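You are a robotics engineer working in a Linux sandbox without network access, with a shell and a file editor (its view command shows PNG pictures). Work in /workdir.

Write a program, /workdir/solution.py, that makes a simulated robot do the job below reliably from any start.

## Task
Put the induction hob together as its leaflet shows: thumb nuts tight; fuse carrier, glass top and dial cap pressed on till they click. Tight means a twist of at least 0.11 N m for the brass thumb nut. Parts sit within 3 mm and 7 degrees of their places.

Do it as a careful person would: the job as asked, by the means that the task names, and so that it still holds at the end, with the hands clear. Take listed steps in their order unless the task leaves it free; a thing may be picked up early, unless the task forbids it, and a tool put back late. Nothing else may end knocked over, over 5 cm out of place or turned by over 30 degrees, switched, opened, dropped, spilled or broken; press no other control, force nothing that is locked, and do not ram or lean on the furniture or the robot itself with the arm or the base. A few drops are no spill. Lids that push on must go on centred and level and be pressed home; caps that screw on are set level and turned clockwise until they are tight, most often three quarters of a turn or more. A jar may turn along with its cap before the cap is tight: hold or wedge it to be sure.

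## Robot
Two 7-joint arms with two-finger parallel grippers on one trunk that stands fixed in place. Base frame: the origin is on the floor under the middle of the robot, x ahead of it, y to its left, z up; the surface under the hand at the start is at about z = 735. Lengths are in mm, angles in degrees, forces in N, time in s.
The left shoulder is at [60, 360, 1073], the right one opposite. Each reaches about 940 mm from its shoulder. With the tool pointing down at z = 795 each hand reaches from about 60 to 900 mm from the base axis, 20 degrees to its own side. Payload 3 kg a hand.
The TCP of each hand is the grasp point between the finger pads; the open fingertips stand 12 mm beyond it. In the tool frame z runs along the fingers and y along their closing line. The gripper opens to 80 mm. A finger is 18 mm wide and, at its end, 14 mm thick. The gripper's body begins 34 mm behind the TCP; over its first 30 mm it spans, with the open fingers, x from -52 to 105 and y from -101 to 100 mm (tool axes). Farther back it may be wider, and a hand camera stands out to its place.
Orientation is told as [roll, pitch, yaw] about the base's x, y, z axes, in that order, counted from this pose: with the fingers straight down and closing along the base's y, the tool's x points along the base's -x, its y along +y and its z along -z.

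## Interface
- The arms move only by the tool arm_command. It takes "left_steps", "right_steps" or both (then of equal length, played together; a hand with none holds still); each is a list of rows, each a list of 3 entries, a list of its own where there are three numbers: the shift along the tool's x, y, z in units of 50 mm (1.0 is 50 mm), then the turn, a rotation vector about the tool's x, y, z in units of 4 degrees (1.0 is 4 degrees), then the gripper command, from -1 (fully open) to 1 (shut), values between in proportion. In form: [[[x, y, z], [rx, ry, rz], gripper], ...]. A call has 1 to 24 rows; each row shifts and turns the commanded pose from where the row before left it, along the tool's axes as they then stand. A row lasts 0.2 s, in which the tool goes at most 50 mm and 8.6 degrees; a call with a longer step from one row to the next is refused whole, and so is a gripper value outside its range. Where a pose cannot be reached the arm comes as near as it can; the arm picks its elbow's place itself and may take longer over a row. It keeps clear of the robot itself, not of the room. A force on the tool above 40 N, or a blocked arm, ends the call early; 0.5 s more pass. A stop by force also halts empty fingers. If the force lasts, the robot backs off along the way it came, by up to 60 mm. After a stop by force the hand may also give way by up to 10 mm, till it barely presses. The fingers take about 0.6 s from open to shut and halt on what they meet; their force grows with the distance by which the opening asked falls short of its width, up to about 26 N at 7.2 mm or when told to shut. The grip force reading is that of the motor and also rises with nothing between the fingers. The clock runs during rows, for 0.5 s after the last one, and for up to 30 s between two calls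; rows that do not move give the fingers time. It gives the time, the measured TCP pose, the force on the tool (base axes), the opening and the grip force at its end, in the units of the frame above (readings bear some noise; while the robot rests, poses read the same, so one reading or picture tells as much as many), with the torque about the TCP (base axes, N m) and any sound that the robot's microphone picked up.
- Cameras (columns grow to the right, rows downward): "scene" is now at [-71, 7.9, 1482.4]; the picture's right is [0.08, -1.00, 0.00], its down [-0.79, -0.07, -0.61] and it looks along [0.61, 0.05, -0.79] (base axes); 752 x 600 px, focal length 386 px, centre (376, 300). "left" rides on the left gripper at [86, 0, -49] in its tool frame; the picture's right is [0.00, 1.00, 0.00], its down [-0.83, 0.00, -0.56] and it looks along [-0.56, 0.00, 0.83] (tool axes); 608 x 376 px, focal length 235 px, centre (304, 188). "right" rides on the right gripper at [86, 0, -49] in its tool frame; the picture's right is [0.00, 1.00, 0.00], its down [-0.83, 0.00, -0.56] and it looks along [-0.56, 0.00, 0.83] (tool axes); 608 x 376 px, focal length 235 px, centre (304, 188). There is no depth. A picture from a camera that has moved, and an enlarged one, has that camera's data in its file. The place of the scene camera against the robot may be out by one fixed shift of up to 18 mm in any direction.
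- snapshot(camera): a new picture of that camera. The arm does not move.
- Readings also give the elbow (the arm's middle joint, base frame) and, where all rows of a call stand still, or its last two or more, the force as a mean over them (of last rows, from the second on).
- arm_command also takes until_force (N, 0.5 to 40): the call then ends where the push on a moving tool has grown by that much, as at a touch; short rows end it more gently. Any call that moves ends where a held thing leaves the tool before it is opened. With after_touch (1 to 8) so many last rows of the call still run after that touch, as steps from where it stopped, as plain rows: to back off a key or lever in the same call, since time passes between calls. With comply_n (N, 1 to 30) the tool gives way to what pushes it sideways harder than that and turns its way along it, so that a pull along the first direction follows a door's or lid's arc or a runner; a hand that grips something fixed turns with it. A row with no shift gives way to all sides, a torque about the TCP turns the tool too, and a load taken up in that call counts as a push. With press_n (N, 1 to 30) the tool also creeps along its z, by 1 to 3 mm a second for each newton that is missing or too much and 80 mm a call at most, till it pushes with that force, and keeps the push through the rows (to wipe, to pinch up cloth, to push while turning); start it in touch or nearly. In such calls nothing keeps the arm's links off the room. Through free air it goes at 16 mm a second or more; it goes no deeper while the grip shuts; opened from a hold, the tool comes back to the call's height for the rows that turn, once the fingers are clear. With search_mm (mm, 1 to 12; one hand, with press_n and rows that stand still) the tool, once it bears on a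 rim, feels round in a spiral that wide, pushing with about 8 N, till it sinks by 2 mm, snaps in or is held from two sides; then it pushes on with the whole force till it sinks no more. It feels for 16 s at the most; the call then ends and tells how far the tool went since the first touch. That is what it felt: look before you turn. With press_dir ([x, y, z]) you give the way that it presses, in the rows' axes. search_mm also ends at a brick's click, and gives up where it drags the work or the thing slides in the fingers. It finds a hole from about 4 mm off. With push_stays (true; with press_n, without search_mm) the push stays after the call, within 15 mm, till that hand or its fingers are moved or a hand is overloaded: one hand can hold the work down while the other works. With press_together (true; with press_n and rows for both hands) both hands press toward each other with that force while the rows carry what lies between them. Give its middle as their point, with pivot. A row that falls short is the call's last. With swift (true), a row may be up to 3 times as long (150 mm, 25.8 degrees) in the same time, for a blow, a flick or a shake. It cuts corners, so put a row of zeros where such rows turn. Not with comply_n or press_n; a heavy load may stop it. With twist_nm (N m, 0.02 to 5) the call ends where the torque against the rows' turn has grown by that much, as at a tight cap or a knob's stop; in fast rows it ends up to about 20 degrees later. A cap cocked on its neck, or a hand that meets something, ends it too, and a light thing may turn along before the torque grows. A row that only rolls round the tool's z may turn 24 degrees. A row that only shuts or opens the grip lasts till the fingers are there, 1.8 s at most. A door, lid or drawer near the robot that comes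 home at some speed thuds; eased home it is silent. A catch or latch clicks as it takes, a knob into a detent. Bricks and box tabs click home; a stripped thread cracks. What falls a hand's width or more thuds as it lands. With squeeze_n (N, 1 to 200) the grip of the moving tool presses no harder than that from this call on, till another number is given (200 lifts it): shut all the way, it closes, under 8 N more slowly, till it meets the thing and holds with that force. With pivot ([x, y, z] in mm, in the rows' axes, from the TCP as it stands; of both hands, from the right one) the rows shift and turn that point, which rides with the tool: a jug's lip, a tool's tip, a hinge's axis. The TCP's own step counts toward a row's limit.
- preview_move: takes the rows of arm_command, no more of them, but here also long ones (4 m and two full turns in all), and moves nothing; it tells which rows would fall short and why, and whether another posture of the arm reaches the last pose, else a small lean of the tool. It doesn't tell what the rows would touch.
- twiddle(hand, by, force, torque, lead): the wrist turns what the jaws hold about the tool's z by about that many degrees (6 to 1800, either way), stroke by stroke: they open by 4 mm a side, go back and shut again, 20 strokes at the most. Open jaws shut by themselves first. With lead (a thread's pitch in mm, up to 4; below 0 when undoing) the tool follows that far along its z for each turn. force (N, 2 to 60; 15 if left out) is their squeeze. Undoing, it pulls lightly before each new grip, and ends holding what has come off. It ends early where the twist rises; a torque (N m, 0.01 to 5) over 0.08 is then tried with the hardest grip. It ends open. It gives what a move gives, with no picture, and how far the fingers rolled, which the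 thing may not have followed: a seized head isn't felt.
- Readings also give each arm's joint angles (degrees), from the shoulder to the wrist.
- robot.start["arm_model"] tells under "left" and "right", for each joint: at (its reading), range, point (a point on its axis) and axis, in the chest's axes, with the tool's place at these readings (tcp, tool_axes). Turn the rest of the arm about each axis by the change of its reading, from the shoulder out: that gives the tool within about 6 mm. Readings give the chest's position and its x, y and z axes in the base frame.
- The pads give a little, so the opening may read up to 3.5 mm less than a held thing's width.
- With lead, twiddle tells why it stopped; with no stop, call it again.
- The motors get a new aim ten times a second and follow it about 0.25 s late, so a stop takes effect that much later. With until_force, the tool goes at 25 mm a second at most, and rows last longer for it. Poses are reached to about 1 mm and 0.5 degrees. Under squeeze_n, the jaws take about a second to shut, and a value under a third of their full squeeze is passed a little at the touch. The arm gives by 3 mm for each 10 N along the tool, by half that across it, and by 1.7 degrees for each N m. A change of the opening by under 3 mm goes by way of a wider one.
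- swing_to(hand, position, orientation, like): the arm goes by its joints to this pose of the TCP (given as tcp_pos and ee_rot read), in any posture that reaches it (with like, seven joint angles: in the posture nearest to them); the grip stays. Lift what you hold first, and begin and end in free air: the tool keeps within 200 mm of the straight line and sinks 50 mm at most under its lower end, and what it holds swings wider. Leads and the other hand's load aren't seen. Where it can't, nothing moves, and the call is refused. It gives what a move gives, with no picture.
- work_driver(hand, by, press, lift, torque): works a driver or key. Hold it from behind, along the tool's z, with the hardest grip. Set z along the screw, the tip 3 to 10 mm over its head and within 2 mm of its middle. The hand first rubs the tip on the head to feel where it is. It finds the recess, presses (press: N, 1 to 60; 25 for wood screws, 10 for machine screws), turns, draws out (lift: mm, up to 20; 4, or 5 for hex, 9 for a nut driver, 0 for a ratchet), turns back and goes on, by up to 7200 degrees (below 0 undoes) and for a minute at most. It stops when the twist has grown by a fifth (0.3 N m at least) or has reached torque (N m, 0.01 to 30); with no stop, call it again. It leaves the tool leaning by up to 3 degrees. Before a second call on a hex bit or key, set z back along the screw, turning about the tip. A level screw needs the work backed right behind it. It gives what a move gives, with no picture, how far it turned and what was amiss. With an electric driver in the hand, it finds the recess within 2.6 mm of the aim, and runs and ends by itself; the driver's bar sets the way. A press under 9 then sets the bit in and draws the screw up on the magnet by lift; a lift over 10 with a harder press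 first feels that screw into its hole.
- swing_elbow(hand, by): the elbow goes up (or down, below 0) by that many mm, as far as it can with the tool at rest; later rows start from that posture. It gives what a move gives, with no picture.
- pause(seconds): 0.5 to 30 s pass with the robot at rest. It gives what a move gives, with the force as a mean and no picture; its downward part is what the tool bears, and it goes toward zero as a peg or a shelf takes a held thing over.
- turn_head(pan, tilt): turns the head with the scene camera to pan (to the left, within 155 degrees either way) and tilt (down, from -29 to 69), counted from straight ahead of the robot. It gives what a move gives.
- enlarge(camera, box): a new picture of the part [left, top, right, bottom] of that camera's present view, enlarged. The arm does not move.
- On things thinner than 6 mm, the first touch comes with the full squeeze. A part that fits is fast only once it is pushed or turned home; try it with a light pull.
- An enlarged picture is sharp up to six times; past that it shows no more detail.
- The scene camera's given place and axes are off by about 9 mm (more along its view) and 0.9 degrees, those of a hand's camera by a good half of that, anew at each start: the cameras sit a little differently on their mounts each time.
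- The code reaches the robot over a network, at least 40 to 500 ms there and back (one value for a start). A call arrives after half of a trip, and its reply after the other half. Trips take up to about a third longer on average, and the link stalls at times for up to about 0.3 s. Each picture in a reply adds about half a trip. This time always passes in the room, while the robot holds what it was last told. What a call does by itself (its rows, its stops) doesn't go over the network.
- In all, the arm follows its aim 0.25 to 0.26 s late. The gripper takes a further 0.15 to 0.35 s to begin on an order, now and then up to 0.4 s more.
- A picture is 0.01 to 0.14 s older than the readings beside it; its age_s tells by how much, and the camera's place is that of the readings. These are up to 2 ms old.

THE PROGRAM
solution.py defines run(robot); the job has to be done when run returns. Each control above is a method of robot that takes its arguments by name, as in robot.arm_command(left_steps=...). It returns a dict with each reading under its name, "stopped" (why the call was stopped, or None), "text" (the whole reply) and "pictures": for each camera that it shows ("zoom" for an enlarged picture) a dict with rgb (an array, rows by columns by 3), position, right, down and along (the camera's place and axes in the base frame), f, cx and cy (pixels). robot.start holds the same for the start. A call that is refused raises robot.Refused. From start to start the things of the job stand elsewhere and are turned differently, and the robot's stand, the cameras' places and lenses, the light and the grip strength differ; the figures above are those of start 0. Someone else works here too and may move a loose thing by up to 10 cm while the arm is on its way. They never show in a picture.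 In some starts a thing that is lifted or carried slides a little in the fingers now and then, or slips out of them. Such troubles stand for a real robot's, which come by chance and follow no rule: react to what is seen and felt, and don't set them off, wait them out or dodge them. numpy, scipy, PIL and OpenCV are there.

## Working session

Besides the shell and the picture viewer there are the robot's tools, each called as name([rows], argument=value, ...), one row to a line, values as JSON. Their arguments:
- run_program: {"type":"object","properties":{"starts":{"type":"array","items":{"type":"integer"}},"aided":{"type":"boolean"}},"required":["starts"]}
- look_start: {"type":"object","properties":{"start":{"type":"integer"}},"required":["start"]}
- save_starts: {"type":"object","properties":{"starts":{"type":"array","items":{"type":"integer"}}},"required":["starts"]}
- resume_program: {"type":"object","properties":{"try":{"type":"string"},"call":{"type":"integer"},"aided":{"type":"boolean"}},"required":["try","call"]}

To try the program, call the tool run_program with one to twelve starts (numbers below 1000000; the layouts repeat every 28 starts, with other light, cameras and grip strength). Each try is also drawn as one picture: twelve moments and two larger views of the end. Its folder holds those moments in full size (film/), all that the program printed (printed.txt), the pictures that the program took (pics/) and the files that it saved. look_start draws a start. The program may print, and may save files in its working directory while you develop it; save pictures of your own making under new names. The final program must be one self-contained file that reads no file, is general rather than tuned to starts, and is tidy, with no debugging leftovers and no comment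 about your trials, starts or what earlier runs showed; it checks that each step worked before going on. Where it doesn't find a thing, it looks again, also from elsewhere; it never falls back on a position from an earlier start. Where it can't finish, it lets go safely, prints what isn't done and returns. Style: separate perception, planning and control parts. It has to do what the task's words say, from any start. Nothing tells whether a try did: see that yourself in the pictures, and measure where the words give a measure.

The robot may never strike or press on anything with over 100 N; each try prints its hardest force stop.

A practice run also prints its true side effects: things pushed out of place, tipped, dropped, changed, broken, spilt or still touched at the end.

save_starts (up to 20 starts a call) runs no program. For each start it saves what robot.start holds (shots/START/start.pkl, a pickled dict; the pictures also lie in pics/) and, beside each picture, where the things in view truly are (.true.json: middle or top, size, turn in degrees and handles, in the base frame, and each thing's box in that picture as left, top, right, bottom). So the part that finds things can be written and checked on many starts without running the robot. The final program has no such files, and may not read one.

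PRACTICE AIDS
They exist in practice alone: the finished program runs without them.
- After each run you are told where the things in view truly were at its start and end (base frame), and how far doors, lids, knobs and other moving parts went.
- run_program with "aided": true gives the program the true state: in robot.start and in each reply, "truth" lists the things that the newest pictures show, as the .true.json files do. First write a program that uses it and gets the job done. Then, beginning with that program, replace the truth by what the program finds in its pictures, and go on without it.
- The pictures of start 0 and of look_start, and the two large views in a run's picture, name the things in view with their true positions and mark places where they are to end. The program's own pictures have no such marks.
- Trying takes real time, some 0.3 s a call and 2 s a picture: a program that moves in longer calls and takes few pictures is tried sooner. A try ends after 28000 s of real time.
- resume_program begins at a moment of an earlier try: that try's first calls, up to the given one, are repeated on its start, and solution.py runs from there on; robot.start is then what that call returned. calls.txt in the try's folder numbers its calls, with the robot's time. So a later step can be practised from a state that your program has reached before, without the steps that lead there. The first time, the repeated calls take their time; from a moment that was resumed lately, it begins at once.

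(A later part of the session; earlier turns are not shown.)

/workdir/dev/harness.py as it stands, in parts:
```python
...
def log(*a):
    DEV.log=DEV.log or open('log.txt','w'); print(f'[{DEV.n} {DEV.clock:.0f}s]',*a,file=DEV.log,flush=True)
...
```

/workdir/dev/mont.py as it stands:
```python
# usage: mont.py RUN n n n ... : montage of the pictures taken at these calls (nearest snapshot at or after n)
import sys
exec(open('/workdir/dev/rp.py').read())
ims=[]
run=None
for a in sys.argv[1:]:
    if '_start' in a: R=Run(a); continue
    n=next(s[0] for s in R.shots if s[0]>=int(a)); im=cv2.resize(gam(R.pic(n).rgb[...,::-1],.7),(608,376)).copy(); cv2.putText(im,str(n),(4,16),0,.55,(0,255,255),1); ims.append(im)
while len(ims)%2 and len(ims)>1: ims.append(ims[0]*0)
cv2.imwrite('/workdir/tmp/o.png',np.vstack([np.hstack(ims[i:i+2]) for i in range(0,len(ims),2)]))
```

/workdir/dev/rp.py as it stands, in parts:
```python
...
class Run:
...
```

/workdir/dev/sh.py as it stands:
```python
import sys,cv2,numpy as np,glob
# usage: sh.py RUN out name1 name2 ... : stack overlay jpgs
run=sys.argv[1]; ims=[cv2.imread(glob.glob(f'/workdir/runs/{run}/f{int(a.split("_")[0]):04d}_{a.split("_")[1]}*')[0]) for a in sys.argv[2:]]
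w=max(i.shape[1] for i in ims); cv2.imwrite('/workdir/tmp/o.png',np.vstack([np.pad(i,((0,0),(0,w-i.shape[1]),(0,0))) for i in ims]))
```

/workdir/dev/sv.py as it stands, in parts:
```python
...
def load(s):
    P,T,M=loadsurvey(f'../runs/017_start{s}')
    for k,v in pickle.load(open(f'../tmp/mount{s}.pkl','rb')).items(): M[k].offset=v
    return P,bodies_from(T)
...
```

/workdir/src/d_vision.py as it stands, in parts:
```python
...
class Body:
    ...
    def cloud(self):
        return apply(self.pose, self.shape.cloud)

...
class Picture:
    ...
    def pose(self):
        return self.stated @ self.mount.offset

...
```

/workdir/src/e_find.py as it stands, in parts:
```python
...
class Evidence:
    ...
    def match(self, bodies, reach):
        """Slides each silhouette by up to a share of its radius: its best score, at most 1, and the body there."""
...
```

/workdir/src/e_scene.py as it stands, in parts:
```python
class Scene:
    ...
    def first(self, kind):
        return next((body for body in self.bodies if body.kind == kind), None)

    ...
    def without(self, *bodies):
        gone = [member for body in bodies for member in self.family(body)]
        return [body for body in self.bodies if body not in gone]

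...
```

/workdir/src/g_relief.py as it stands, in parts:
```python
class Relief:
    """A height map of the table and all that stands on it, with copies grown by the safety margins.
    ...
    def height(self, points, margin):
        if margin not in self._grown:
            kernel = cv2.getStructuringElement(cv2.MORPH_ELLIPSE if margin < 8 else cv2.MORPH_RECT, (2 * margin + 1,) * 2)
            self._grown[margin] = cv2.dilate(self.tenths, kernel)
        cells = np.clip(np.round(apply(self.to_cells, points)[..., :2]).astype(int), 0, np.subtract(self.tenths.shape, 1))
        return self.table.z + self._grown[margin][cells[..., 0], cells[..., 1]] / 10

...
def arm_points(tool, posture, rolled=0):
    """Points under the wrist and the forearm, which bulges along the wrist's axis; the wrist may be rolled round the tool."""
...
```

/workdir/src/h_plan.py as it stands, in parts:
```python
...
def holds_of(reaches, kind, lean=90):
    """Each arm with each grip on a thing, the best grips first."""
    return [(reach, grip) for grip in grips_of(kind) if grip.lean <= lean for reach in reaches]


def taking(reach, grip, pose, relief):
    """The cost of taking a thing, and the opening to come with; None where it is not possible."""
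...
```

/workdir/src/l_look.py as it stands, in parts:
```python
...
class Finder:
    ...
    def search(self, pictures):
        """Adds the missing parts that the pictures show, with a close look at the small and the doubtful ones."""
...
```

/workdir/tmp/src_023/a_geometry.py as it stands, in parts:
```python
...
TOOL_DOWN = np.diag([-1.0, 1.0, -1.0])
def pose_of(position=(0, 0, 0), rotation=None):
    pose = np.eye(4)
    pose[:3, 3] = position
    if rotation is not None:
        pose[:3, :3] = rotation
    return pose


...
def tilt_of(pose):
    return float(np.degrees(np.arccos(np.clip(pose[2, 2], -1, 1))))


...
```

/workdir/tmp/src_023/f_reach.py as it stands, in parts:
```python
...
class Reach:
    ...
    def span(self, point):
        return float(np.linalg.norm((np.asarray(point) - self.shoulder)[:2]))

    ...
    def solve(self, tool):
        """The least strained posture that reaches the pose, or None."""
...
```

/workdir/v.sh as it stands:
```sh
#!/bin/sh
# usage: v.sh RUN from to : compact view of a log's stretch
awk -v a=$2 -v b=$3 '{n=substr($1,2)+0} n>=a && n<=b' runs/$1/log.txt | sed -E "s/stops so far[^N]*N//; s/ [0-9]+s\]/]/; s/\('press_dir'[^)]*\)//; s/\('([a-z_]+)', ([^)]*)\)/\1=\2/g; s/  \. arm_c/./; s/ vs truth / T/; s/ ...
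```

View /workdir/tmp/o.png

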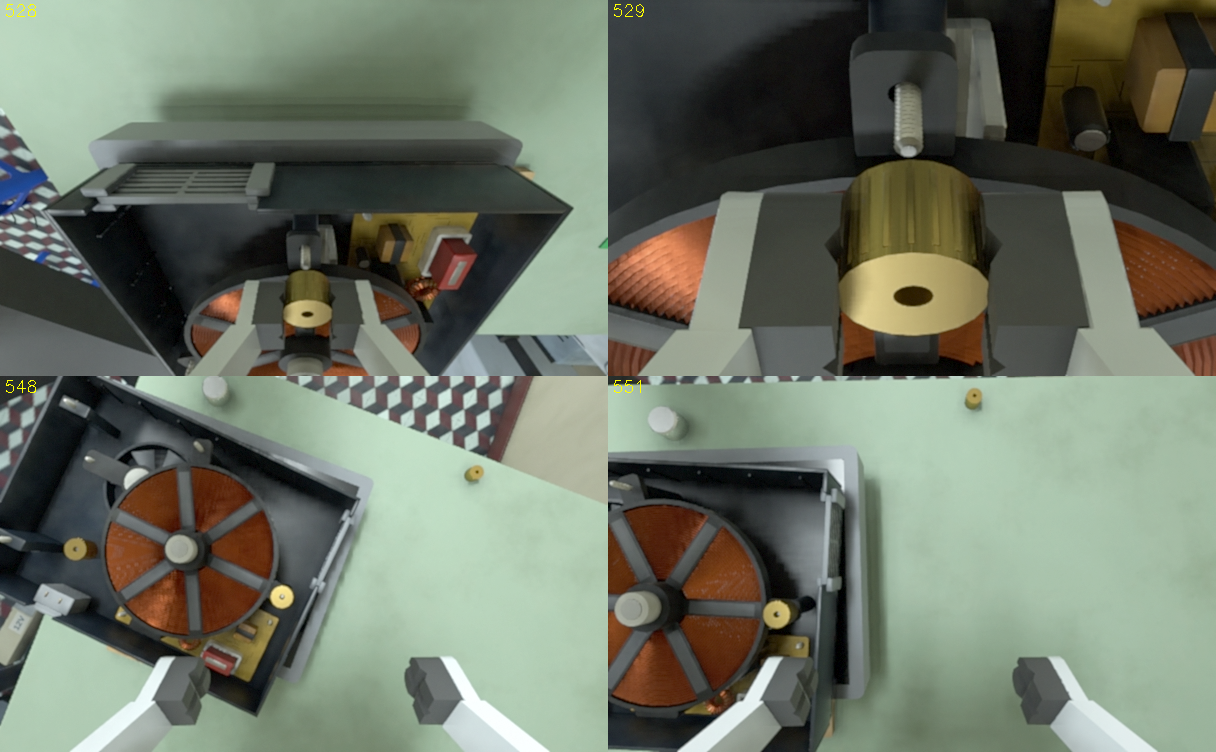

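```bash
cd /workdir && cat > tmp/a.py <<'E'
import sys,re,glob,json,numpy as np
for f in sorted(glob.glob(f'/workdir/runs/025_start*/log.txt')):
    L=open(f).read().split('\n'); R={}
    for l in open(f.replace('log.txt','replies.jsonl')):
        name,k,r=json.loads(l); R[r['n']]=(name,k,r)
    tw=[n for n in R if R[n][0]=='twiddle']; groups=[]
    for n in tw:
        if groups and n-groups[-1][-1]<9: groups[-1].append(n)
        else: groups.append([n])
    for g in groups:
        s=R[g[0]][1]['hand']; p0=R[g[0]-1][2]; P=np.array(p0[s+'_tcp_pos'])
        d=next((l for l in L if re.match(r'\[(\d+) ',l) and int(re.match(r'\[(\d+) ',l)[1])>g[-1] and re.search('(fit|FAIL) base',l)),'')
        print(f.split('/')[-2][9:],g[0],s[0],'j7',round(p0[s+'_joint angles'][6]),P.round(),[(np.array(R[n][2][s+'_tcp_pos'])-P)[:2].round(1).tolist() for n in g],[R[n][2][s+'_ee_rot'][:2] for n in g][-1],d[d.find('base'):][:50])
E
python3 tmp/a.py
```

```text
40 568 r j7 38 [483. -21. 855.] [[0.1, -0.7], [0.2, -2.1], [-0.8, -2.3]] [1.3, 1.3] base 0.82 d 2.7 0.2 -0.0 0.0 0.0 -0.1
40 608 r j7 56 [583. 126. 854.] [[0.1, -0.1], [0.7, -0.6], [0.1, -0.9]] [0.9, -0.6] base 0.81 d 0.2 0.9 -0.0 0.0 -0.0 0.4
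40 651 r j7 15 [434. 104. 854.] [[-1.1, -1.3], [-1.2, -1.6], [-0.4, -1.4]] [0.3, 1.1] base 0.81 d 0.2 0.9 -0.0 0.0 -0.0 0.4
43 675 l j7 -74 [493.  -9. 855.] [[-1.8, -0.5], [-2.7, 0.3], [-2.9, 0.6]] [0.0, 0.8] base 0.71 d 0.8 -2.7 -0.0 -0.0 0.0 -0.6
43 740 l j7 -68 [588. 143. 855.] [[-0.9, -0.7], [-0.6, 0.1], [-0.4, 0.4]] [-0.7, -0.9] base 0.84 d 0.8 -1.0 -0.0 -0.0 0.0 0.3
43 783 r j7 -63 [438. 117. 854.] [[0.2, -0.5], [-0.1, -1.8], [-0.9, -1.2]] [0.7, 0.8] base 0.89 d 0.8 0.1 -0.0 -0.0 -0.0 0.4
46 638 r j7 -116 [480.  41. 855.] [[1.0, -0.8], [0.7, -1.8], [-0.2, -2.6]] [-0.3, 0.8] base 0.82 d 2.4 1.3 0.0 0.0 -0.0 -0.1
46 682 l j7 65 [572. 193. 854.] [[-1.5, -0.2], [-1.4, -0.3], [-0.5, 3.4]] [1.1, -0.5] base 0.26/0.25/..5../0.26 d -4.7 1.3 -0.0 -0.0 -0.
47 732 l j7 -131 [480. -21. 854.] [[0.0, -0.1], [-1.6, 0.6], [-1.9, 0.5]] [0.6, 1.5] base 0.80 d 0.8 -1.4 -0.0 0.0 0.0 -0.4
47 774 r j7 -99 [576. 129. 856.] [[-0.1, 0.2], [0.3, 0.0], [0.1, 0.2]] [-0.8, 1.1] base 0.75 d 1.1 1.7 -0.0 0.0 -0.0 0.8
47 815 r j7 45 [427. 104. 855.] [[-0.3, -0.3], [0.3, -1.1], [-0.6, -1.8]] [0.0, 1.2] base 0.75 d 1.1 1.7 -0.0 0.0 -0.0 0.8
48 762 r j7 14 [466.  26. 856.] [[-0.1, -0.5], [-1.3, -1.8], [-1.6, -2.6]] [-1.1, 1.1] base 0.77 d 3.2 0.1 -0.0 0.0 -0.0 -0.2
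49 495 r j7 62 [496. -22. 855.] [[-0.6, -0.9], [-0.5, -1.4], [-0.3, -1.8]] [-0.9, -0.6] base 0.86 d 2.0 1.8 -0.0 0.0 -0.0 0.2
49 535 l j7 -133 [590. 128. 854.] [[0.1, -0.1], [-0.9, 0.9]] [0.6, -0.6] base 0.28/0.25/..5../0.85 d 8.7 18.0 -0.0 -0.0 -0.
49 587 l j7 -77 [454.  88. 854.] [[-0.2, -1.1], [-0.1, -1.6], [-0.5, -1.1]] [-0.1, 1.1] base 0.79 d 0.1 -0.2 -0.1 0.0 0.0 -0.0
50 900 r j7 20 [479. -27. 854.] [[-0.3, -0.7], [-0.7, -2.3], [-1.4, -3.2]] [-1.0, -0.4] base 0.80 d 3.2 1.1 -0.0 0.0 -0.0 0.3
50 966 r j7 -84 [578. 118. 854.] [[0.5, 0.0], [1.3, 0.1], [1.0, 0.0]] [-0.6, 0.2] base 0.69 d -0.8 0.7 0.0 0.0 0.0 -0.4
50 1008 l j7 -49 [430.  97. 854.] [[-0.2, 4.0], [-0.2, 9.3], [-0.8, 8.5]] [0.1, 0.7] base 0.74/0.34/..5../0.74 d -3.5 -7.7 0.0 -0.0 -0.
51 756 r j7 59 [480.  48. 855.] [[0.5, -0.7], [0.0, -1.5], [0.9, -1.9]] [0.8, 0.8] base 0.80 d 2.0 0.8 0.0 -0.0 -0.0 0.2
51 796 r j7 -27 [572. 200. 854.] [[0.5, 0.6], [0.6, 0.7], [-0.1, 0.0]] [1.0, -0.4] base 0.74 d 0.8 1.2 0.0 0.0 0.0 0.2Traceback (most recent call last):
  File "/workdir/tmp/a.py", line 11, in <module>
    s=R[g[0]][1]['hand']; p0=R[g[0]-1][2]; P=np.array(p0[s+'_tcp_pos'])
                                                      ~~^^^^^^^^^^^^^^
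KeyError: 'left_tcp_pos'
```

```bash
cd /workdir && cat > tmp/a.py <<'E'
import json
for s,a,b in (('46',681,687),('49',534,538),('50',1007,1013),('47',731,737),('43',739,745)):
    for l in open(f'/workdir/runs/025_start{s}/replies.jsonl'):
        name,k,r=json.loads(l)
        if a<=r['n']<=b and 'left_tcp_pos' in r: print(s,r['n'],name[:3],r['clock'],r['left_tcp_pos'],r['left_ee_rot'],r['left_joint angles'],r['left_elbow'],r['left_gripper_width'])
    print()
E
python3 tmp/a.py; grep -h "twidd" runs/025_start46/calls.txt | head -3
```

```text
46 681 arm 1190.1 [572.5, 193.1, 854.1] [-0.2, 0.1, 46.6] [15.7, 18.8, 2.2, 129.8, -1.1, 31.3, 65.3] [231.6, 311.1, 1344.5] 25.4
46 682 twi 1243.5 [571.0, 192.9, 852.4] [0.0, 0.4, -133.8] [-12.8, 21.9, 29.8, 129.4, -20.7, 32.9, -101.1] [249.6, 360.4, 1340.9] 28.0
46 683 arm 1245.0 [571.0, 192.9, 853.7] [0.0, 0.4, -133.8] [-12.9, 21.7, 29.9, 129.4, -20.6, 33.0, -101.2] [247.4, 362.3, 1340.8] 25.9
46 684 twi 1306.8 [571.1, 192.8, 852.8] [0.4, 1.4, -134.4] [-11.7, 21.4, 28.7, 130.0, -21.5, 31.8, -100.8] [244.5, 356.8, 1342.8] 26.9
46 685 arm 1308.2 [569.6, 192.8, 853.0] [0.4, 1.5, -134.5] [-11.7, 21.2, 28.7, 130.2, -21.5, 31.7, -100.8] [246.0, 357.5, 1342.8] 26.3
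46 686 twi 1361.1 [572.0, 196.5, 849.6] [1.1, -0.5, -72.3] [-1.2, 20.1, 18.1, 130.5, -12.8, 29.8, -45.5] [242.4, 339.2, 1342.6] 0.2
46 687 arm 1362.2 [572.3, 196.4, 853.9] [1.1, -0.5, -72.3] [-1.4, 19.5, 18.3, 130.6, -12.4, 30.3, -45.8] [241.8, 338.1, 1344.7] 26.1

49 534 arm 924.6 [590.1, 128.4, 854.5] [0.2, 0.5, -134.4] [-114.1, -32.1, 137.6, 119.9, 33.2, 39.9, -132.8] [203.7, 180.6, 1308.4] 16.8
49 535 twi 985.2 [590.2, 128.3, 852.6] [0.8, 0.3, -134.6] [-102.2, -40.9, 124.3, 118.5, 48.6, 46.1, -142.4] [179.9, 139.8, 1280.4] 27.9
49 536 arm 986.7 [590.1, 128.2, 853.0] [0.7, 0.3, -134.6] [-102.1, -40.9, 124.3, 118.6, 48.5, 46.1, -142.3] [176.1, 138.5, 1280.9] 26.0
49 537 twi 1027.5 [589.2, 129.3, 852.7] [0.6, -0.6, -25.3] [-92.4, -54.9, 111.5, 117.0, 63.6, 57.3, -40.2] [149.4, 88.8, 1230.3] 0.0
49 538 arm 1028.7 [589.0, 129.0, 853.6] [0.6, -0.6, -25.3] [-92.4, -54.8, 111.3, 117.0, 63.5, 57.4, -40.1] [149.4, 88.8, 1230.3] 26.1

50 1007 arm 1884.4 [429.7, 97.4, 854.3] [0.2, 0.5, -106.9] [-25.9, 16.8, 57.1, 145.0, -30.9, 29.2, -49.3] [213.4, 357.1, 1362.0] 17.0
50 1008 twi 1944.3 [429.5, 101.4, 852.5] [0.1, 0.4, -107.6] [-15.4, 12.8, 47.2, 146.2, -22.3, 26.7, -56.4] [197.1, 335.1, 1368.1] 27.8
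50 1009 arm 1946.2 [429.5, 100.4, 853.8] [0.1, 0.4, -107.6] [-15.5, 12.7, 47.4, 146.1, -22.1, 26.9, -56.5] [197.1, 335.1, 1368.1] 25.7
50 1010 twi 2006.5 [429.5, 106.7, 852.8] [-0.2, 0.9, -108.2] [-7.8, 10.7, 39.9, 146.8, -17.4, 26.4, -60.8] [188.1, 323.4, 1374.1] 27.2
50 1011 arm 2008.1 [429.5, 106.7, 852.8] [-0.1, 0.9, -108.2] [-7.8, 10.7, 39.9, 146.8, -17.4, 26.4, -60.8] [188.1, 323.4, 1374.1] 26.0
50 1012 twi 2043.4 [428.9, 105.9, 852.1] [0.1, 0.7, -76.2] [0.5, 9.7, 32.2, 146.9, -13.3, 25.8, -31.9] [183.0, 315.4, 1374.1] 28.0
50 1013 arm 2044.8 [428.7, 105.9, 853.7] [0.1, 0.7, -76.3] [0.4, 9.4, 32.4, 147.0, -12.9, 26.1, -32.2] [179.3, 313.9, 1372.0] 26.1

47 731 arm 1178.9 [480.0, -21.0, 853.8] [0.3, 0.2, 164.9] [-0.9, 30.5, 42.7, 122.3, -33.0, 38.8, -130.8] [271.0, 307.5, 1314.8] 17.2
47 732 twi 1239.0 [480.0, -21.1, 852.7] [0.4, 0.8, 164.1] [-1.8, 30.9, 43.5, 122.6, -34.7, 38.3, -130.3] [276.0, 308.7, 1312.1] 27.8
47 733 arm 1240.5 [479.9, -21.1, 853.7] [0.4, 0.8, 164.1] [-1.8, 30.8, 43.7, 122.6, -34.6, 38.4, -130.4] [276.5, 306.1, 1315.5] 26.0
47 734 twi 1300.7 [478.4, -20.4, 853.2] [0.9, 0.9, 163.6] [-2.7, 30.9, 44.4, 123.2, -34.9, 37.7, -130.7] [275.6, 309.6, 1315.1] 27.9
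47 735 arm 1302.4 [478.4, -20.1, 853.7] [1.0, 0.9, 163.6] [-2.9, 30.8, 44.5, 123.2, -34.9, 37.7, -130.7] [275.4, 314.7, 1312.3] 26.1
47 736 twi 1340.2 [478.1, -20.5, 854.8] [0.6, 1.5, 177.3] [0.0, 29.2, 41.7, 123.6, -33.5, 36.8, -117.5] [268.7, 307.0, 1317.7] 27.8
47 737 arm 1341.8 [478.0, -20.6, 854.4] [0.6, 1.6, 177.3] [0.1, 29.3, 41.6, 123.6, -33.6, 36.8, -117.4] [268.7, 307.0, 1317.7] 25.6

43 739 arm 1270.5 [587.7, 142.6, 855.1] [0.0, -0.2, -105.9] [-9.0, 26.6, 31.0, 122.2, -22.3, 36.7, -68.4] [270.2, 350.8, 1325.9] 16.7
43 740 twi 1334.3 [586.8, 141.9, 853.7] [-0.4, -0.5, -106.5] [-5.0, 25.8, 27.1, 122.2, -18.6, 36.3, -71.6] [265.2, 338.0, 1330.3] 28.2
43 741 arm 1335.9 [586.8, 141.9, 853.7] [-0.4, -0.5, -106.5] [-5.0, 25.8, 27.1, 122.2, -18.6, 36.3, -71.6] [265.2, 338.0, 1330.3] 26.1
43 742 twi 1400.7 [587.1, 142.7, 852.4] [-0.5, -1.4, -107.3] [-4.8, 25.9, 26.6, 122.3, -16.9, 36.0, -73.9] [267.6, 339.5, 1321.9] 28.0
43 743 arm 1402.2 [587.3, 142.6, 853.8] [-0.6, -1.4, -107.3] [-4.8, 25.7, 26.7, 122.3, -16.8, 36.1, -74.0] [267.1, 341.7, 1325.3] 26.2
43 744 twi 1441.1 [587.3, 143.0, 852.8] [-0.7, -0.9, -74.3] [1.7, 24.4, 20.2, 122.8, -12.5, 34.7, -43.8] [260.6, 325.7, 1328.2] 28.2
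43 745 arm 1442.6 [587.3, 143.1, 854.0] [-0.7, -0.9, -74.3] [1.7, 24.3, 20.2, 122.9, -12.4, 34.9, -43.8] [260.6, 325.7, 1328.2] 26.1

638 1036.6 s twiddle
640 1102.3 s twiddle
642 1142.2 s twiddle
```

```bash
cd /workdir && cat > tmp/a.py <<'E'
import json,glob
for l in open(f'/workdir/runs/025_start49/replies.jsonl'):
    name,k,r=json.loads(l)
    if 506<=r['n']<=527 and 'left_tcp_pos' in r and ('left_steps' in k or k.get('hand')=='left'): print(r['n'],name[:3],len(k.get('left_steps',[])),r['left_tcp_pos'],r['left_ee_rot'],r['left_joint angles'],r['left_gripper_width'])
for f in sorted(glob.glob('/workdir/runs/025_start*/replies.jsonl')):
    out=[]; was={'left':0,'right':0}
    for l in open(f):
        name,k,r=json.loads(l)
        if 'left_tcp_pos' not in r: continue
        for s in was:
            w=abs(r[s+'_joint angles'][2])>90
            if w!=was[s]: out.append(f"{s[0]}{r['n']}{'+' if w else '-'}"+(f"{r[s+'_tcp_pos'][0]:.0f},{r[s+'_tcp_pos'][1]:.0f}" if w else ''))
            was[s]=w
    print(f.split('/')[-2],*out)
E
python3 tmp/a.py
```

```text
510 arm 14 [532.2, 323.1, 818.0] [0.1, 0.1, -89.9] [-123.2, -25.8, 133.2, 139.6, 41.7, 28.4, -114.9] 29.6
513 arm 2 [533.4, 323.2, 768.7] [0.1, 0.0, -89.8] [-130.6, -33.3, 142.5, 136.2, 51.8, 25.1, -122.1] 29.6
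514 arm 1 [532.9, 323.0, 761.7] [-0.2, 0.0, -90.2] [-131.5, -34.3, 143.5, 135.7, 52.7, 25.0, -123.1] 29.6
515 arm 4 [532.3, 323.7, 750.7] [-0.2, 0.0, -90.2] [-129.7, -37.4, 142.4, 134.5, 57.9, 26.1, -126.6] 29.6
516 arm 1 [533.6, 322.6, 749.5] [0.3, 0.0, -89.7] [-129.9, -37.6, 142.8, 134.3, 58.7, 25.4, -126.5] 29.6
517 arm 1 [533.0, 322.9, 749.2] [0.3, 0.0, -89.7] [-129.9, -37.6, 142.8, 134.4, 58.8, 25.4, -126.6] 16.8
518 arm 4 [533.5, 322.6, 763.8] [0.3, 0.0, -89.8] [-127.8, -35.6, 140.3, 135.5, 56.4, 26.4, -124.9] 16.8
521 arm 15 [590.3, 129.4, 881.2] [0.2, -0.5, -134.1] [-112.3, -29.1, 134.7, 119.8, 31.2, 43.2, -131.7] 16.8
522 arm 1 [590.0, 128.5, 883.2] [-0.2, -0.2, -134.6] [-111.9, -29.1, 134.4, 119.6, 30.5, 43.6, -131.5] 16.8
525 arm 1 [590.2, 128.7, 876.3] [0.2, 0.1, -134.5] [-112.2, -29.8, 134.9, 119.9, 31.4, 42.4, -132.0] 16.8
526 arm 1 [590.9, 129.6, 870.2] [0.4, 0.4, -134.5] [-113.3, -30.0, 136.3, 120.2, 31.3, 41.0, -132.0] 16.8
527 arm 1 [590.6, 128.0, 868.5] [-0.3, 0.5, -134.6] [-113.2, -30.6, 136.2, 119.6, 31.1, 41.7, -131.5] 16.8
025_start40 r458+601,-457 r461-
025_start43 r548+606,-399 r552-
025_start45
025_start46 r201+354,121 r228-
025_start47
025_start48 l730+526,302 l733-
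025_start49 l510+532,323 l546- l547+631,112 l549- l550+681,159 l553- l554+560,156 l557- l558+569,47 l561- l562+567,380 l605-
025_start50 r172+265,-29 r201- r247+360,57 r276-
025_start51 r242+598,-455 r245-
025_start52 r127+245,-15 r157- r189+338,69 r215- l721+279,77 l732- r892+294,31 r942-
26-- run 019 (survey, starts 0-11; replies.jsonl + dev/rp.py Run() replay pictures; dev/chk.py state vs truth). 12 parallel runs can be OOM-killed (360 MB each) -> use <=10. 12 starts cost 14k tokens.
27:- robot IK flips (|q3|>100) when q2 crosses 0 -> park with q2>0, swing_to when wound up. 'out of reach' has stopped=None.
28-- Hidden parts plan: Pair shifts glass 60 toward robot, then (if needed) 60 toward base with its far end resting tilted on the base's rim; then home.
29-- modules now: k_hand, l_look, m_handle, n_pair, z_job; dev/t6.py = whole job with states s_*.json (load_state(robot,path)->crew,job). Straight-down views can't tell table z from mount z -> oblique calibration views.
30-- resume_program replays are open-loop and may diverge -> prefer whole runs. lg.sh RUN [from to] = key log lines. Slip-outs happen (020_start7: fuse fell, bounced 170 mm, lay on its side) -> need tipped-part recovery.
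--
```

```bash
cd /workdir && W=200 ./v.sh 025_start46 727 843 | grep -vE "recognise .* views: $" | cut -c1-170 | head -50; python3 - <<'E'
import json
for l in open(f'/workdir/runs/025_start46/replies.jsonl'):
    name,k,r=json.loads(l)
    if 724<=r['n']<=728 and 'left_tcp_pos' in r: print(r['n'],name[:3],r['left_tcp_pos'],r['left_ee_rot'],r['left_joint angles'],r['left_force'],[x for x in r['text'].split('\n') if 'heard' in x or 'stop' in x])
E
python3 dev/mont.py 025_start46 695 707 711 729
```

```text
[727] . l z 807.8 F [0.1, 0.5, -0.3] w 0.0 stopped in row 4 (left hand): the force on the tool passed its limit at 40 N (the readings are from after the stop); the comman
[727] TROUBLE the nut is not where it was @ bring travel move play check_load
[728] . l z 855.3 F [-0.2, -0.2, 0.1] w 0.0 
[728] find_again nut [760. 364. 795.]
[729] . l z 895.4 F [0.4, 0.2, -0.2] w 79.9 
[731] . l z 867.8 F [0.1, -0.8, 0.5] w 79.9 
[734] . l z 864.9 F [0.1, 0.2, -0.5] w 79.9 
[737] . l z 866.5 F [-1.1, 0.6, 0.2] w 79.9 
[740] . l z 866.9 F [1.0, 0.1, 0.1] w 79.9 
[743] . l z 1046.3 F [-0.5, -0.4, 0.8] w 79.9 
[745] . l z 1042.8 F [-0.1, -0.1, 0.1] w 79.9 
[747] . l z 1045.6 F [-1.2, 0.4, 0.2] w 79.9 
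[749] . l z 1047.8 F [0.0, -0.4, 0.2] w 79.9 
[751] . l z 1043.2 F [0.4, 0.0, -0.3] w 79.9 
[752] . l z 1046.2 F [-0.1, 0.9, 0.4] w 79.9 
[754] . l z 1336.7 F [0.0, -0.3, -0.2] w 79.9 
[755] . r z 1048.6 F [0.0, -0.8, 0.9] w 79.7 
[757] . r z 1330.2 F [-0.2, 0.5, 0.1] w 79.7 
[758] . r z 1335.6 F [-0.6, 0.1, 0.3] w 79.7 
[759] . l z 851.9 F [-0.2, 0.3, 0.0] w 79.9 
[762] . l z 1334.3 F [0.4, -0.4, -1.0] w 79.9 
[763] . r z 853.4 F [0.5, -0.3, 0.6] w 79.7 
[766] . r z 1334.4 F [1.0, -0.5, 0.1] w 79.7 
[767] . r z 1333.7 F [-0.5, -0.4, 0.7] w 79.7 
[768] . l z 851.8 F [-0.3, -0.2, 0.3] w 79.9 
[771] . l z 875.3 F [0.2, 0.3, -0.1] w 79.9 
[772] . l z 852.7 F [0.0, 1.0, 0.3] w 79.9 
[774] recognise nut 1 views: nut 0.42 @731,233
[774] find_again -> 735.5 236.9 744.0 90.0 0.0 -47.2 T[ 64.1 0.9 -83. ] yaw -0.2 tilt 14
[774] set_upright nut 735.5 236.9 744.0 90.0 0.0 -47.2
[775] . l z 834.1 F [0.2, 0.1, 0.1] w 30.0 
[776] . l z 827.2 F [-0.7, 2.8, 9.5] w 30.3 
[778] FIT-FAIL nut 0.23 d -0.4 0.0 0.5 0.0 -13.8 -0.0
[778] FIT-FAIL nut 0.30 d -1.2 -0.4 4.2 -1.3 -16.3 -0.4
[778] TROUBLE the nut is not where it was @ fetch set_upright take confirm
[778] GIVE UP g nut
[779] . l z 874.7 F [0.3, -0.3, -0.2] w 30.2 
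[780] . l z 868.1 F [0.1, 0.1, 0.3] w 30.2 
[781] . l z 820.6 F [0.7, -0.1, -0.7] w 30.2 
[783] fit nut 0.99 d -0.1 0.3 -0.2 0.0 -0.0 0.0
[783] fit nut 0.99 d -0.1 0.2 -0.0 0.0 0.0 0.0
[783] grasp nut left lean 19 skew 0 handle 18 open 30 T[-0.5 -0.2 0. ] yaw 0.0
[784] . l z 768.9 F [-3.3, 3.7, 3.9] w 30.2 
[785] . l z 760.5 F [-2.3, 3.2, 1.5] w 30.2 
[786] . until_force=6 l z 753.0 F [-3.4, 2.0, -0.1] w 30.2 
[787] . until_force=6 l z 752.0 F [-3.8, 3.2, 2.5] w 30.2 
[788] . l z 751.9 F [-3.2, 3.4, 2.7] w 16.9 
[789] . l z 765.1 F [-0.1, 0.2, -0.3] w 16.9 
[791] held nut 0.97 d -0.5 -0.2 0.3 0.1 0.1 -0.0 w 16.9
[791] set_down nut 749.1 443.6 735.0 0.0 0.0 90.0
726 arm [759.1, 369.9, 887.4] [0.4, 29.7, -59.4] [0.1, 50.7, 8.4, 68.3, -30.4, 81.8, -43.1] [0.4, -0.5, -7.6] []
727 arm [760.5, 363.8, 807.8] [-1.0, 29.9, -60.7] [1.0, 59.2, 7.6, 64.8, -30.6, 78.1, -42.0] [0.1, 0.5, -0.3] ['stops so far: 1, the hardest at 40 N', 'stopped in row 4 (left hand): the force on the tool passed its limit at 40 N (the readings are from after the stop); the commanded pose is now the measured one']
728 arm [759.3, 362.7, 855.3] [-1.0, 29.9, -60.7] [1.0, 54.3, 7.9, 66.5, -29.9, 81.0, -43.2] [-0.2, -0.2, 0.1] ['stops so far: 1, the hardest at 40 N']
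```

View /workdir/tmp/o.png

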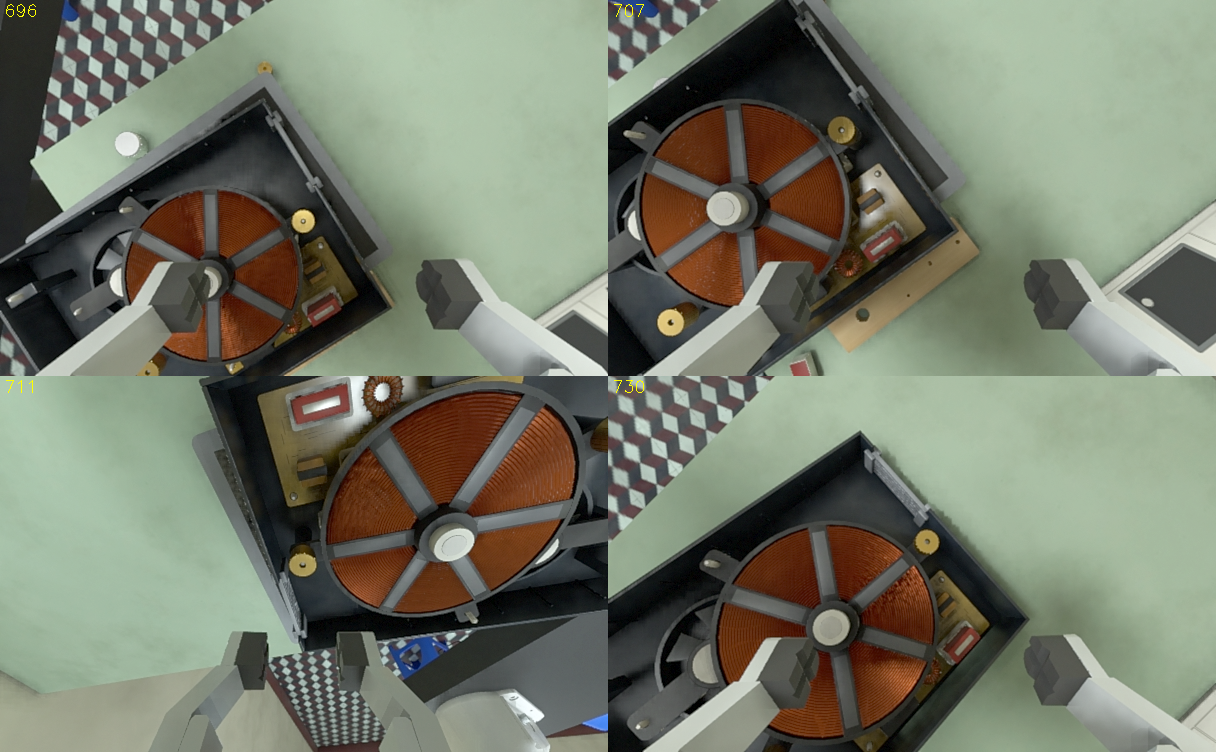

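```bash
cd /workdir && W=200 ./v.sh 025_start45 308 329 | cut -c1-170; python3 dev/sh.py 025_start45 326_guide; ls runs/025_start45/s_*; W=200 ./v.sh 025_start43 262 275 | cut -c1-250
```

```text
[310] held guide 0.88 d 0.4 -0.2 -0.4 0.3 0.1 -0.0 w 3.3
[315] held guide 0.89 d 0.0 0.0 -0.1 0.1 0.0 0.1 w 3.3
[320] . until_force=4 r z 834.6 F [-0.4, -1.1, -0.3] w 3.3 TOUCH
[321] . press_n=8 search_mm=3 r z 825.5 F [3.9, 6.7, 6.0] w 3.3 the right tool went since the first touch: [-1.4, -10.4, 0.0]
[323] held guide 0.00/0.00/..21../0.00 d 0.0 0.0 0.0 0.0 0.0 0.0 w 3.3
[323] FIT-FAIL base 0.82 d 2.2 0.0 0.0 -0.0 0.0 0.2
[323] lower -> False 0.2 of 9.5 xy [-0.8 -8.9]
[326] held guide 0.37/0.36/..21../0.63 d 8.0 -0.0 -3.6 -0.1 21.0 -0.0 w 3.3
[326] fit base 0.59/0.60/..5../0.74 d 8.6 5.0 0.0 0.0 -0.0 -1.9
[326] TROUBLE the guide has slid in the fingers @ run run mount seat line_up
[327] TROUBLE there is no free place for the guide @ run mount seat fetch put_aside
[328] TROUBLE there is no free place for the guide @ run mount seat fetch put_aside
[328] GIVE UP g guide
[328] TROUBLE there is no free place for the guide @ _run_module_as_main _run_code <module>:74 run empty_hands put_aside
[328] ~~~~~~~~~~~~~~^^^^^^^^^^^^^^^^^^^^^^^^^^^^^^^^^^^^^^^^^^^^^^^
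[328] cpu 77.330503048
runs/025_start45/s_base.json
runs/025_start45/s_clear.json
runs/025_start45/s_survey.json
[262] . l z 853.3 F [0.8, 0.0, 0.2] w 50.0 r z 856.4 F [0.8, 0.4, -0.2] w 49.7 
[264] fit glass 0.87 d 0.6 0.7 -0.2 -0.1 0.0 -0.2
[264] fit glass 0.88 d 0.1 0.0 -0.0 -0.0 0.0 -0.0
[264] clear_away fuse [-98. 437. 10.]
[270] fit fuse 0.94 d -0.3 0.2 0.0 0.0 -0.0 -0.1
[270] fit fuse 0.94 d -0.0 -0.0 0.0 0.0 -0.0 -0.0
[270] grasp fuse right lean 47 skew 0 handle 30 open 42 T[-0.5 -0.3 0.6] yaw -0.1
[273] . until_force=6 r z 762.0 F [-1.3, -0.3, -0.6] w 42.1 the right forearm leant on something, up to 12 N
[273] TROUBLE the right hand does not get to its goal @ put_aside take grasp feel fail
[274] . r z 807.3 F [0.3, -0.2, 0.0] w 42.1 the right forearm leant on something, up to 12 N
[274] shift_glass 0.0
[274] clear_away fuse [-98. 437. 10.]
[274] TROUBLE there is no free place for the fuse @ clear_round_glass clear_crowded clear_away put_aside
[274] STATE clear
[274] clear_round_glass -> []
```

View /workdir/tmp/o.png

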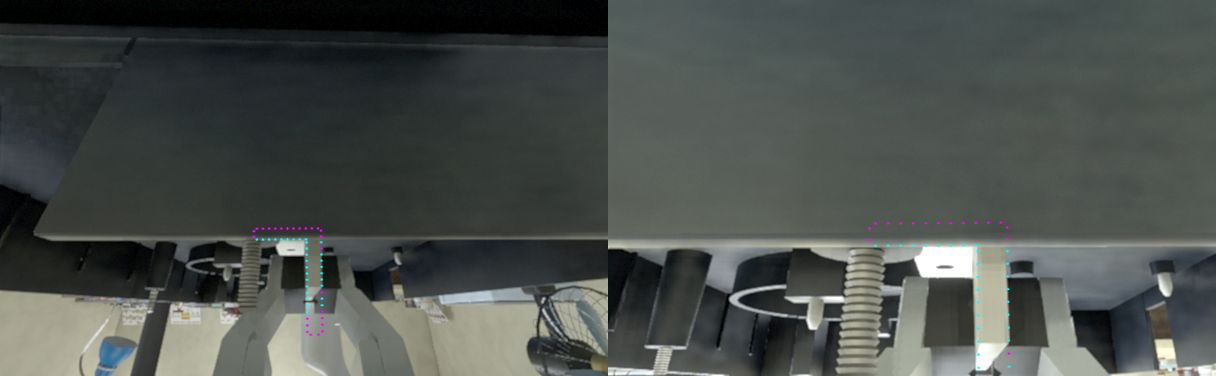

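```bash
cd /workdir && grep "grasp guide" runs/025_start45/log.txt | cut -c1-100; python3 - <<'E'
import json,cv2,glob,numpy as np
for l in open(f'/workdir/runs/025_start43/replies.jsonl'):
    name,k,r=json.loads(l)
    if 268<=r['n']<=274 and 'right_tcp_pos' in r: print(r['n'],name[:3],r['right_tcp_pos'],r['right_ee_rot'],r['right_joint angles'],r['right_elbow'])
d=json.load(open('/workdir/runs/025_start43/s_clear.json'))
print([(k,np.round(np.array(p)[:3,3]).tolist(),round(np.degrees(np.arctan2(p[1][0],p[0][0])))) for k,p,_ in d['bodies']])
E
python3 dev/mont.py 025_start43 269 >/dev/null; python3 - <<'E'
import cv2,numpy as np
a=cv2.imread('/workdir/runs/025_start43/pics/000_scene.png')[100:476,70:678]; b=cv2.imread('/workdir/tmp/o.png')
cv2.imwrite('/workdir/tmp/o.png',np.hstack([a,b]))
E
```

```text
[296 502s] grasp guide right lean 28 skew -22 handle 4 open 28 vs truth [-0.7  0.   0.6] yaw -0.1 ti
268 arm [886.7, -180.2, 828.4] [0.4, 47.0, -166.6] [-15.9, 73.5, 38.7, 65.0, -93.1, 14.3, -124.6] [381.3, -399.4, 1101.7]
271 arm [886.3, -181.7, 772.0] [-0.3, 47.1, -167.6] [-12.7, 80.8, 35.6, 57.2, -94.9, 11.4, -122.7] [385.4, -388.5, 1058.7]
272 arm [886.7, -182.6, 767.1] [0.1, 47.1, -167.0] [-12.6, 81.6, 35.5, 56.5, -94.5, 11.1, -123.7] [385.4, -380.9, 1053.1]
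273 arm [887.0, -181.4, 762.0] [0.0, 47.3, -167.0] [-12.0, 82.7, 35.3, 55.1, -94.5, 10.7, -123.8] [383.9, -381.8, 1047.7]
274 arm [886.4, -182.5, 807.3] [0.1, 47.0, -167.0] [-15.1, 76.1, 37.6, 62.6, -94.3, 13.2, -123.6] [386.1, -396.4, 1086.7]
[('column', [60.0, 360.0, 713.0], 0), ('column', [60.0, -360.0, 713.0], 0), ('glass', [510.0, 57.0, 763.0], -135), ('base', [737.0, 311.0, 735.0], -134), ('leaflet', [1048.0, 21.0, 735.0], -134), ('rest', [510.0, 58.0, 735.0], -135), ('key board', [711.0, -215.0, 735.0], -44), ('rack', [632.0, -59.0, 735.0], -135), ('coil', [892.0, 147.0, 735.0], -135), ('main board', [655.0, -150.0, 735.0], -134), ('bracket', [644.0, 433.0, 735.0], 42), ('guide', [846.0, -242.0, 735.0], -23), ('nut', [555.0, 330.0, 735.0], 0), ('cap', [383.0, 170.0, 735.0], 0), ('nut', [356.0, 125.0, 735.0], 0), ('display', [744.0, -74.0, 735.0], 89), ('sink', [677.0, -16.0, 738.0], 45), ('fuse', [889.0, -181.0, 735.0], 103), ('rotor', [767.0, 42.0, 735.0], 19), ('inlet', [487.0, 285.0, 735.0], 170), ('grille', [545.0, -204.0, 735.0], 32), ('nut', [751.0, -327.0, 735.0], 180), ('sensor', [751.0, -260.0, 735.0], 90)]
```

View /workdir/tmp/o.png

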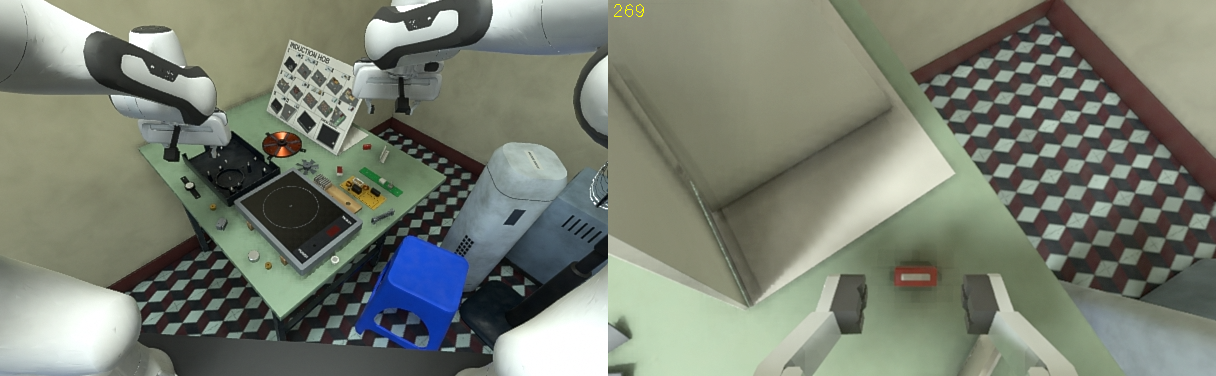

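```bash
cd /workdir && cat > tmp/a.py <<'E'
exec(open('/workdir/dev/rp.py').read())
R=Run('025_start43','s_clear.json')
sc=R.scene; fuse=sc.first('fuse'); r=R.reaches[1]
rel=Relief(sc.table,sc.without(fuse))
t=pose_of((887.0, -181.4, 757.0),Rotation.from_euler('xyz',[0,47.3,-167],degrees=True).as_matrix()@TOOL_DOWN)
s=r.solve(t); print(s.joints.round(),s.elbow.round(),s.wrist.round(),s.slack,s.strain)
for rolled in (-45,-22,0,22,45): 
    P=arm_points(t,s,rolled); h=P[:,2]-rel.height(P,14); print(rolled,h.min().round(),P[h.argmin()].round(), P[:,2].min().round())
for reach,g in holds_of(R.reaches,'fuse'):
    k=taking(reach,g,fuse.pose,rel)
    if k: print(reach.sign,g.lean,g.handle.width,g.handle.tips,k,reach.solve(fuse.pose@g.entry).joints.round())
for b in sc.bodies:
    if b.kind in('key board','guide','nut','sensor','leaflet'): print(b.kind,b.cloud.min(0).round(),b.cloud.max(0).round())
print([(t['name'],t['centre'],t.get('yaw')) for t in R.truth if 'leaf' in t['name'] or 'instr' in t['name']][:3])
E
python3 tmp/a.py; grep -n "^class Shape" -A50 src/b_shapes.py | head -120
```

```text
[  11.   75.    2.   66.    0.   -8. -182.] [ 380. -294. 1077.] [ 680. -226.  833.] 24.266811019457847 0.17129194549910232
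-45 -0.0 [ 661. -235.  748.] 748.0
-22 0.0 [ 656. -188.  755.] 755.0
0 1.0 [ 680. -226.  771.] 769.0
22 15.0 [ 672. -269.  752.] 752.0
45 -4.0 [ 680. -261.  766.] 748.0
1 47 30 9 (1.3133579437572807, np.float64(42.0)) [  11.   74.    1.   67.    0.   -8. -182.]
1 47 30 14.4 (1.0900186370716711, np.float64(42.0)) [  11.   73.    1.   68.   -0.   -8. -182.]
leaflet [ 834. -197.  735.] [1264.  238.  999.]
key board [ 639. -287.  735.] [ 782. -142.  769.]
guide [ 809. -265.  735.] [ 883. -220.  762.]
nut [546. 321. 735.] [564. 339. 747.]
nut [347. 116. 735.] [365. 134. 747.]
nut [ 742. -336.  735.] [ 760. -318.  747.]
sensor [ 740. -271.  735.] [ 762. -249.  752.]
[]
102:class Shape:
103-    """The solids of a thing, with sample points on their visible edges and faces."""
104-
105-    def __init__(self, solids, step):
106-        self.solids, self.step = solids, step
107-        self.bulk = [s for s in solids if not s.flat]
108-        parts = [self._true_edges(index, solid) for index, solid in enumerate(solids)]
109-        self.edge, self.first, self.second, self.bevel, self.weight, self.owner = map(np.concatenate, zip(*parts))
110-        parts = [self._true_skin(solid) for solid in solids]
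111-        self.skin, self.normal, self.tone = map(np.concatenate, zip(*parts))
112-        self.cloud = np.vstack([self.edge, self.skin])
113-        self.corners = np.vstack([solid.corners for solid in solids])
114-        ends = np.cumsum([0] + [len(solid.corners) for solid in solids])
115-        self.parts = [slice(*pair) for pair in zip(ends, ends[1:])]
116-        self.hull = self.corners[ConvexHull(self.corners).vertices]
117-        self.tones = sorted({solid.tone for solid in solids} - {"hole"})
118-        self.low, self.high = self.cloud.min(0), self.cloud.max(0)
119-        self.centre = (self.low + self.high) / 2
120-        self.radius = float(np.linalg.norm(self.cloud - self.centre, axis=1).max())
121-
122-    def gap(self, points):
123-        return np.min([solid.gap(points) for solid in self.bulk], axis=0)
124-
125-    def hides(self, points, eye):
126-        return np.any([solid.hides(points, eye) for solid in self.bulk], axis=0)
127-
128-    def _true_edges(self, index, solid):
129-        """Drops the edges that lie inside the thing or between faces that look alike."""
130-        points, first, second = solid.edges(self.step)
131-        if solid.flat:
132-            keep = self.gap(points + 0.3 * first) > 0
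133-            weight = np.full(len(points), 0.6 if solid.tone == "hole" else 1.0)
134-            bevel = np.full(len(points), -1.0)
135-        else:
136-            a, b, both = (self.gap(points + 0.1 * way) < 0
137-                          for way in (first - second, second - first, first + second))
138-            convex, hollow = ~(a | b | both), both & (a ^ b)
139-            keep, weight = convex | hollow, np.where(convex, 1.0, 0.6)
140-            bevel = np.where(convex, solid.bevel, -1.0)
141-        return tuple(v[keep] for v in (points, first, second, bevel, weight, np.full(len(points), index)))
142-
143-    def _true_skin(self, solid):
144-        points, normals = solid.skin(2.2 * self.step)
145-        keep = self.gap(points + 0.2 * normals) > 0
146-        for other in self.solids:
147-            if other.flat and other is not solid:
148-                keep &= other.gap(points) > 0.3
149-        return points[keep], normals[keep], np.full(keep.sum(), solid.tone, dtype="U8")
150-
151-    def outline(self, eye):
152-        """The edges as seen from the eye: points, tangents, weights and the solid of each."""
```

```bash
cd /workdir && cat > tmp/a.py <<'E'
exec(open('/workdir/dev/rp.py').read())
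rows=[]
for s in (40,43,46,47,48,49,50,51,52):
    R=Run(f'025_start{s}'); last={}
    for name,k,r in R.R:
        if 'left_tcp_pos' not in r: continue
        for side,reach in zip(('left','right'),R.reaches):
            p=np.array(r[side+'_tcp_pos'])
            if p[2]>800 or (side in last and np.linalg.norm(p-last[side])<30): continue
            last[side]=p
            t=pose_of(p,Rotation.from_euler('xyz',r[side+'_ee_rot'],degrees=True).as_matrix()@TOOL_DOWN); q=reach.solve(t); J=np.array(r[side+'_joint angles'])
            if q: rows.append((180-tilt_of(t),q.joints[5],q.joints[6],J[6]-q.joints[6],q.wrist[2],reach.span(p),J[2],s,r['n']))
A=np.array(rows); print(len(A))
for lo,hi in ((0,5),(5,22),(22,33),(33,60)):
    B=A[(A[:,0]>=lo)&(A[:,0]<hi)]; print('lean',lo,hi,len(B),np.percentile(np.abs(B[:,3]),[50,90,100]).round())
B=A[(A[:,0]>17)]; B=B[np.argsort(-np.abs(B[:,3]))][:24]
for b in B: print(b.round().astype(int))
E
python3 tmp/a.py
```

```text
349
lean 0 5 255 [14. 30. 48.]
lean 5 22 67 [  9.  27. 125.]
lean 22 33 17 [11. 17. 22.]
lean 33 60 10 [19. 33. 59.]
[  19  -24  -25 -125  938  377    7   43  693]
[  47   -8 -181   59  848  845   36   43  271]
[ 19 -27  27  31 938 356 134  52 724]
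[  38   11 -182   30  882  867   42   50  684]
[  19   21 -133   25  984  447   33   52  662]
[  28   25 -181   22  912  858   45   49  391]
[ 19  15  46 -20 950 692 -14  46 793]
[ 19  16 -49  20 954 696  15  52 734]
[  38   12 -187   20  884  869   22   46  532]
[  40   83 -150   20  999  630   45   50  577]
[  38   -2 -177   19  891  777   30   52  226]
[  38   14 -194   19  883  876   30   40  126]
[  19   35 -157   19  990  430   34   48  116]
[ 19  38 -51  19 961 812  35  49  96]
[  38   15 -163   18  884  876   29   52  219]
[  28   68 -135   17  977  700   37   43  566]
[  28   69 -134   17 1009  699   38   43  561]
[ 19  26 -49  17 983 485  47  47  93]
[  28   27 -187   16  915  865   34   40  506]
[ 39  53  57  15 976 694  34  50 692]
[  28   25 -181   15  913  858   24   47  619]
[ 28  25 -25  15 921 851  21  47 672]
[ 19  57 -47  14 967 689  24  47 110]
[ 19  59 -48  14 999 690  26  47 103]
```

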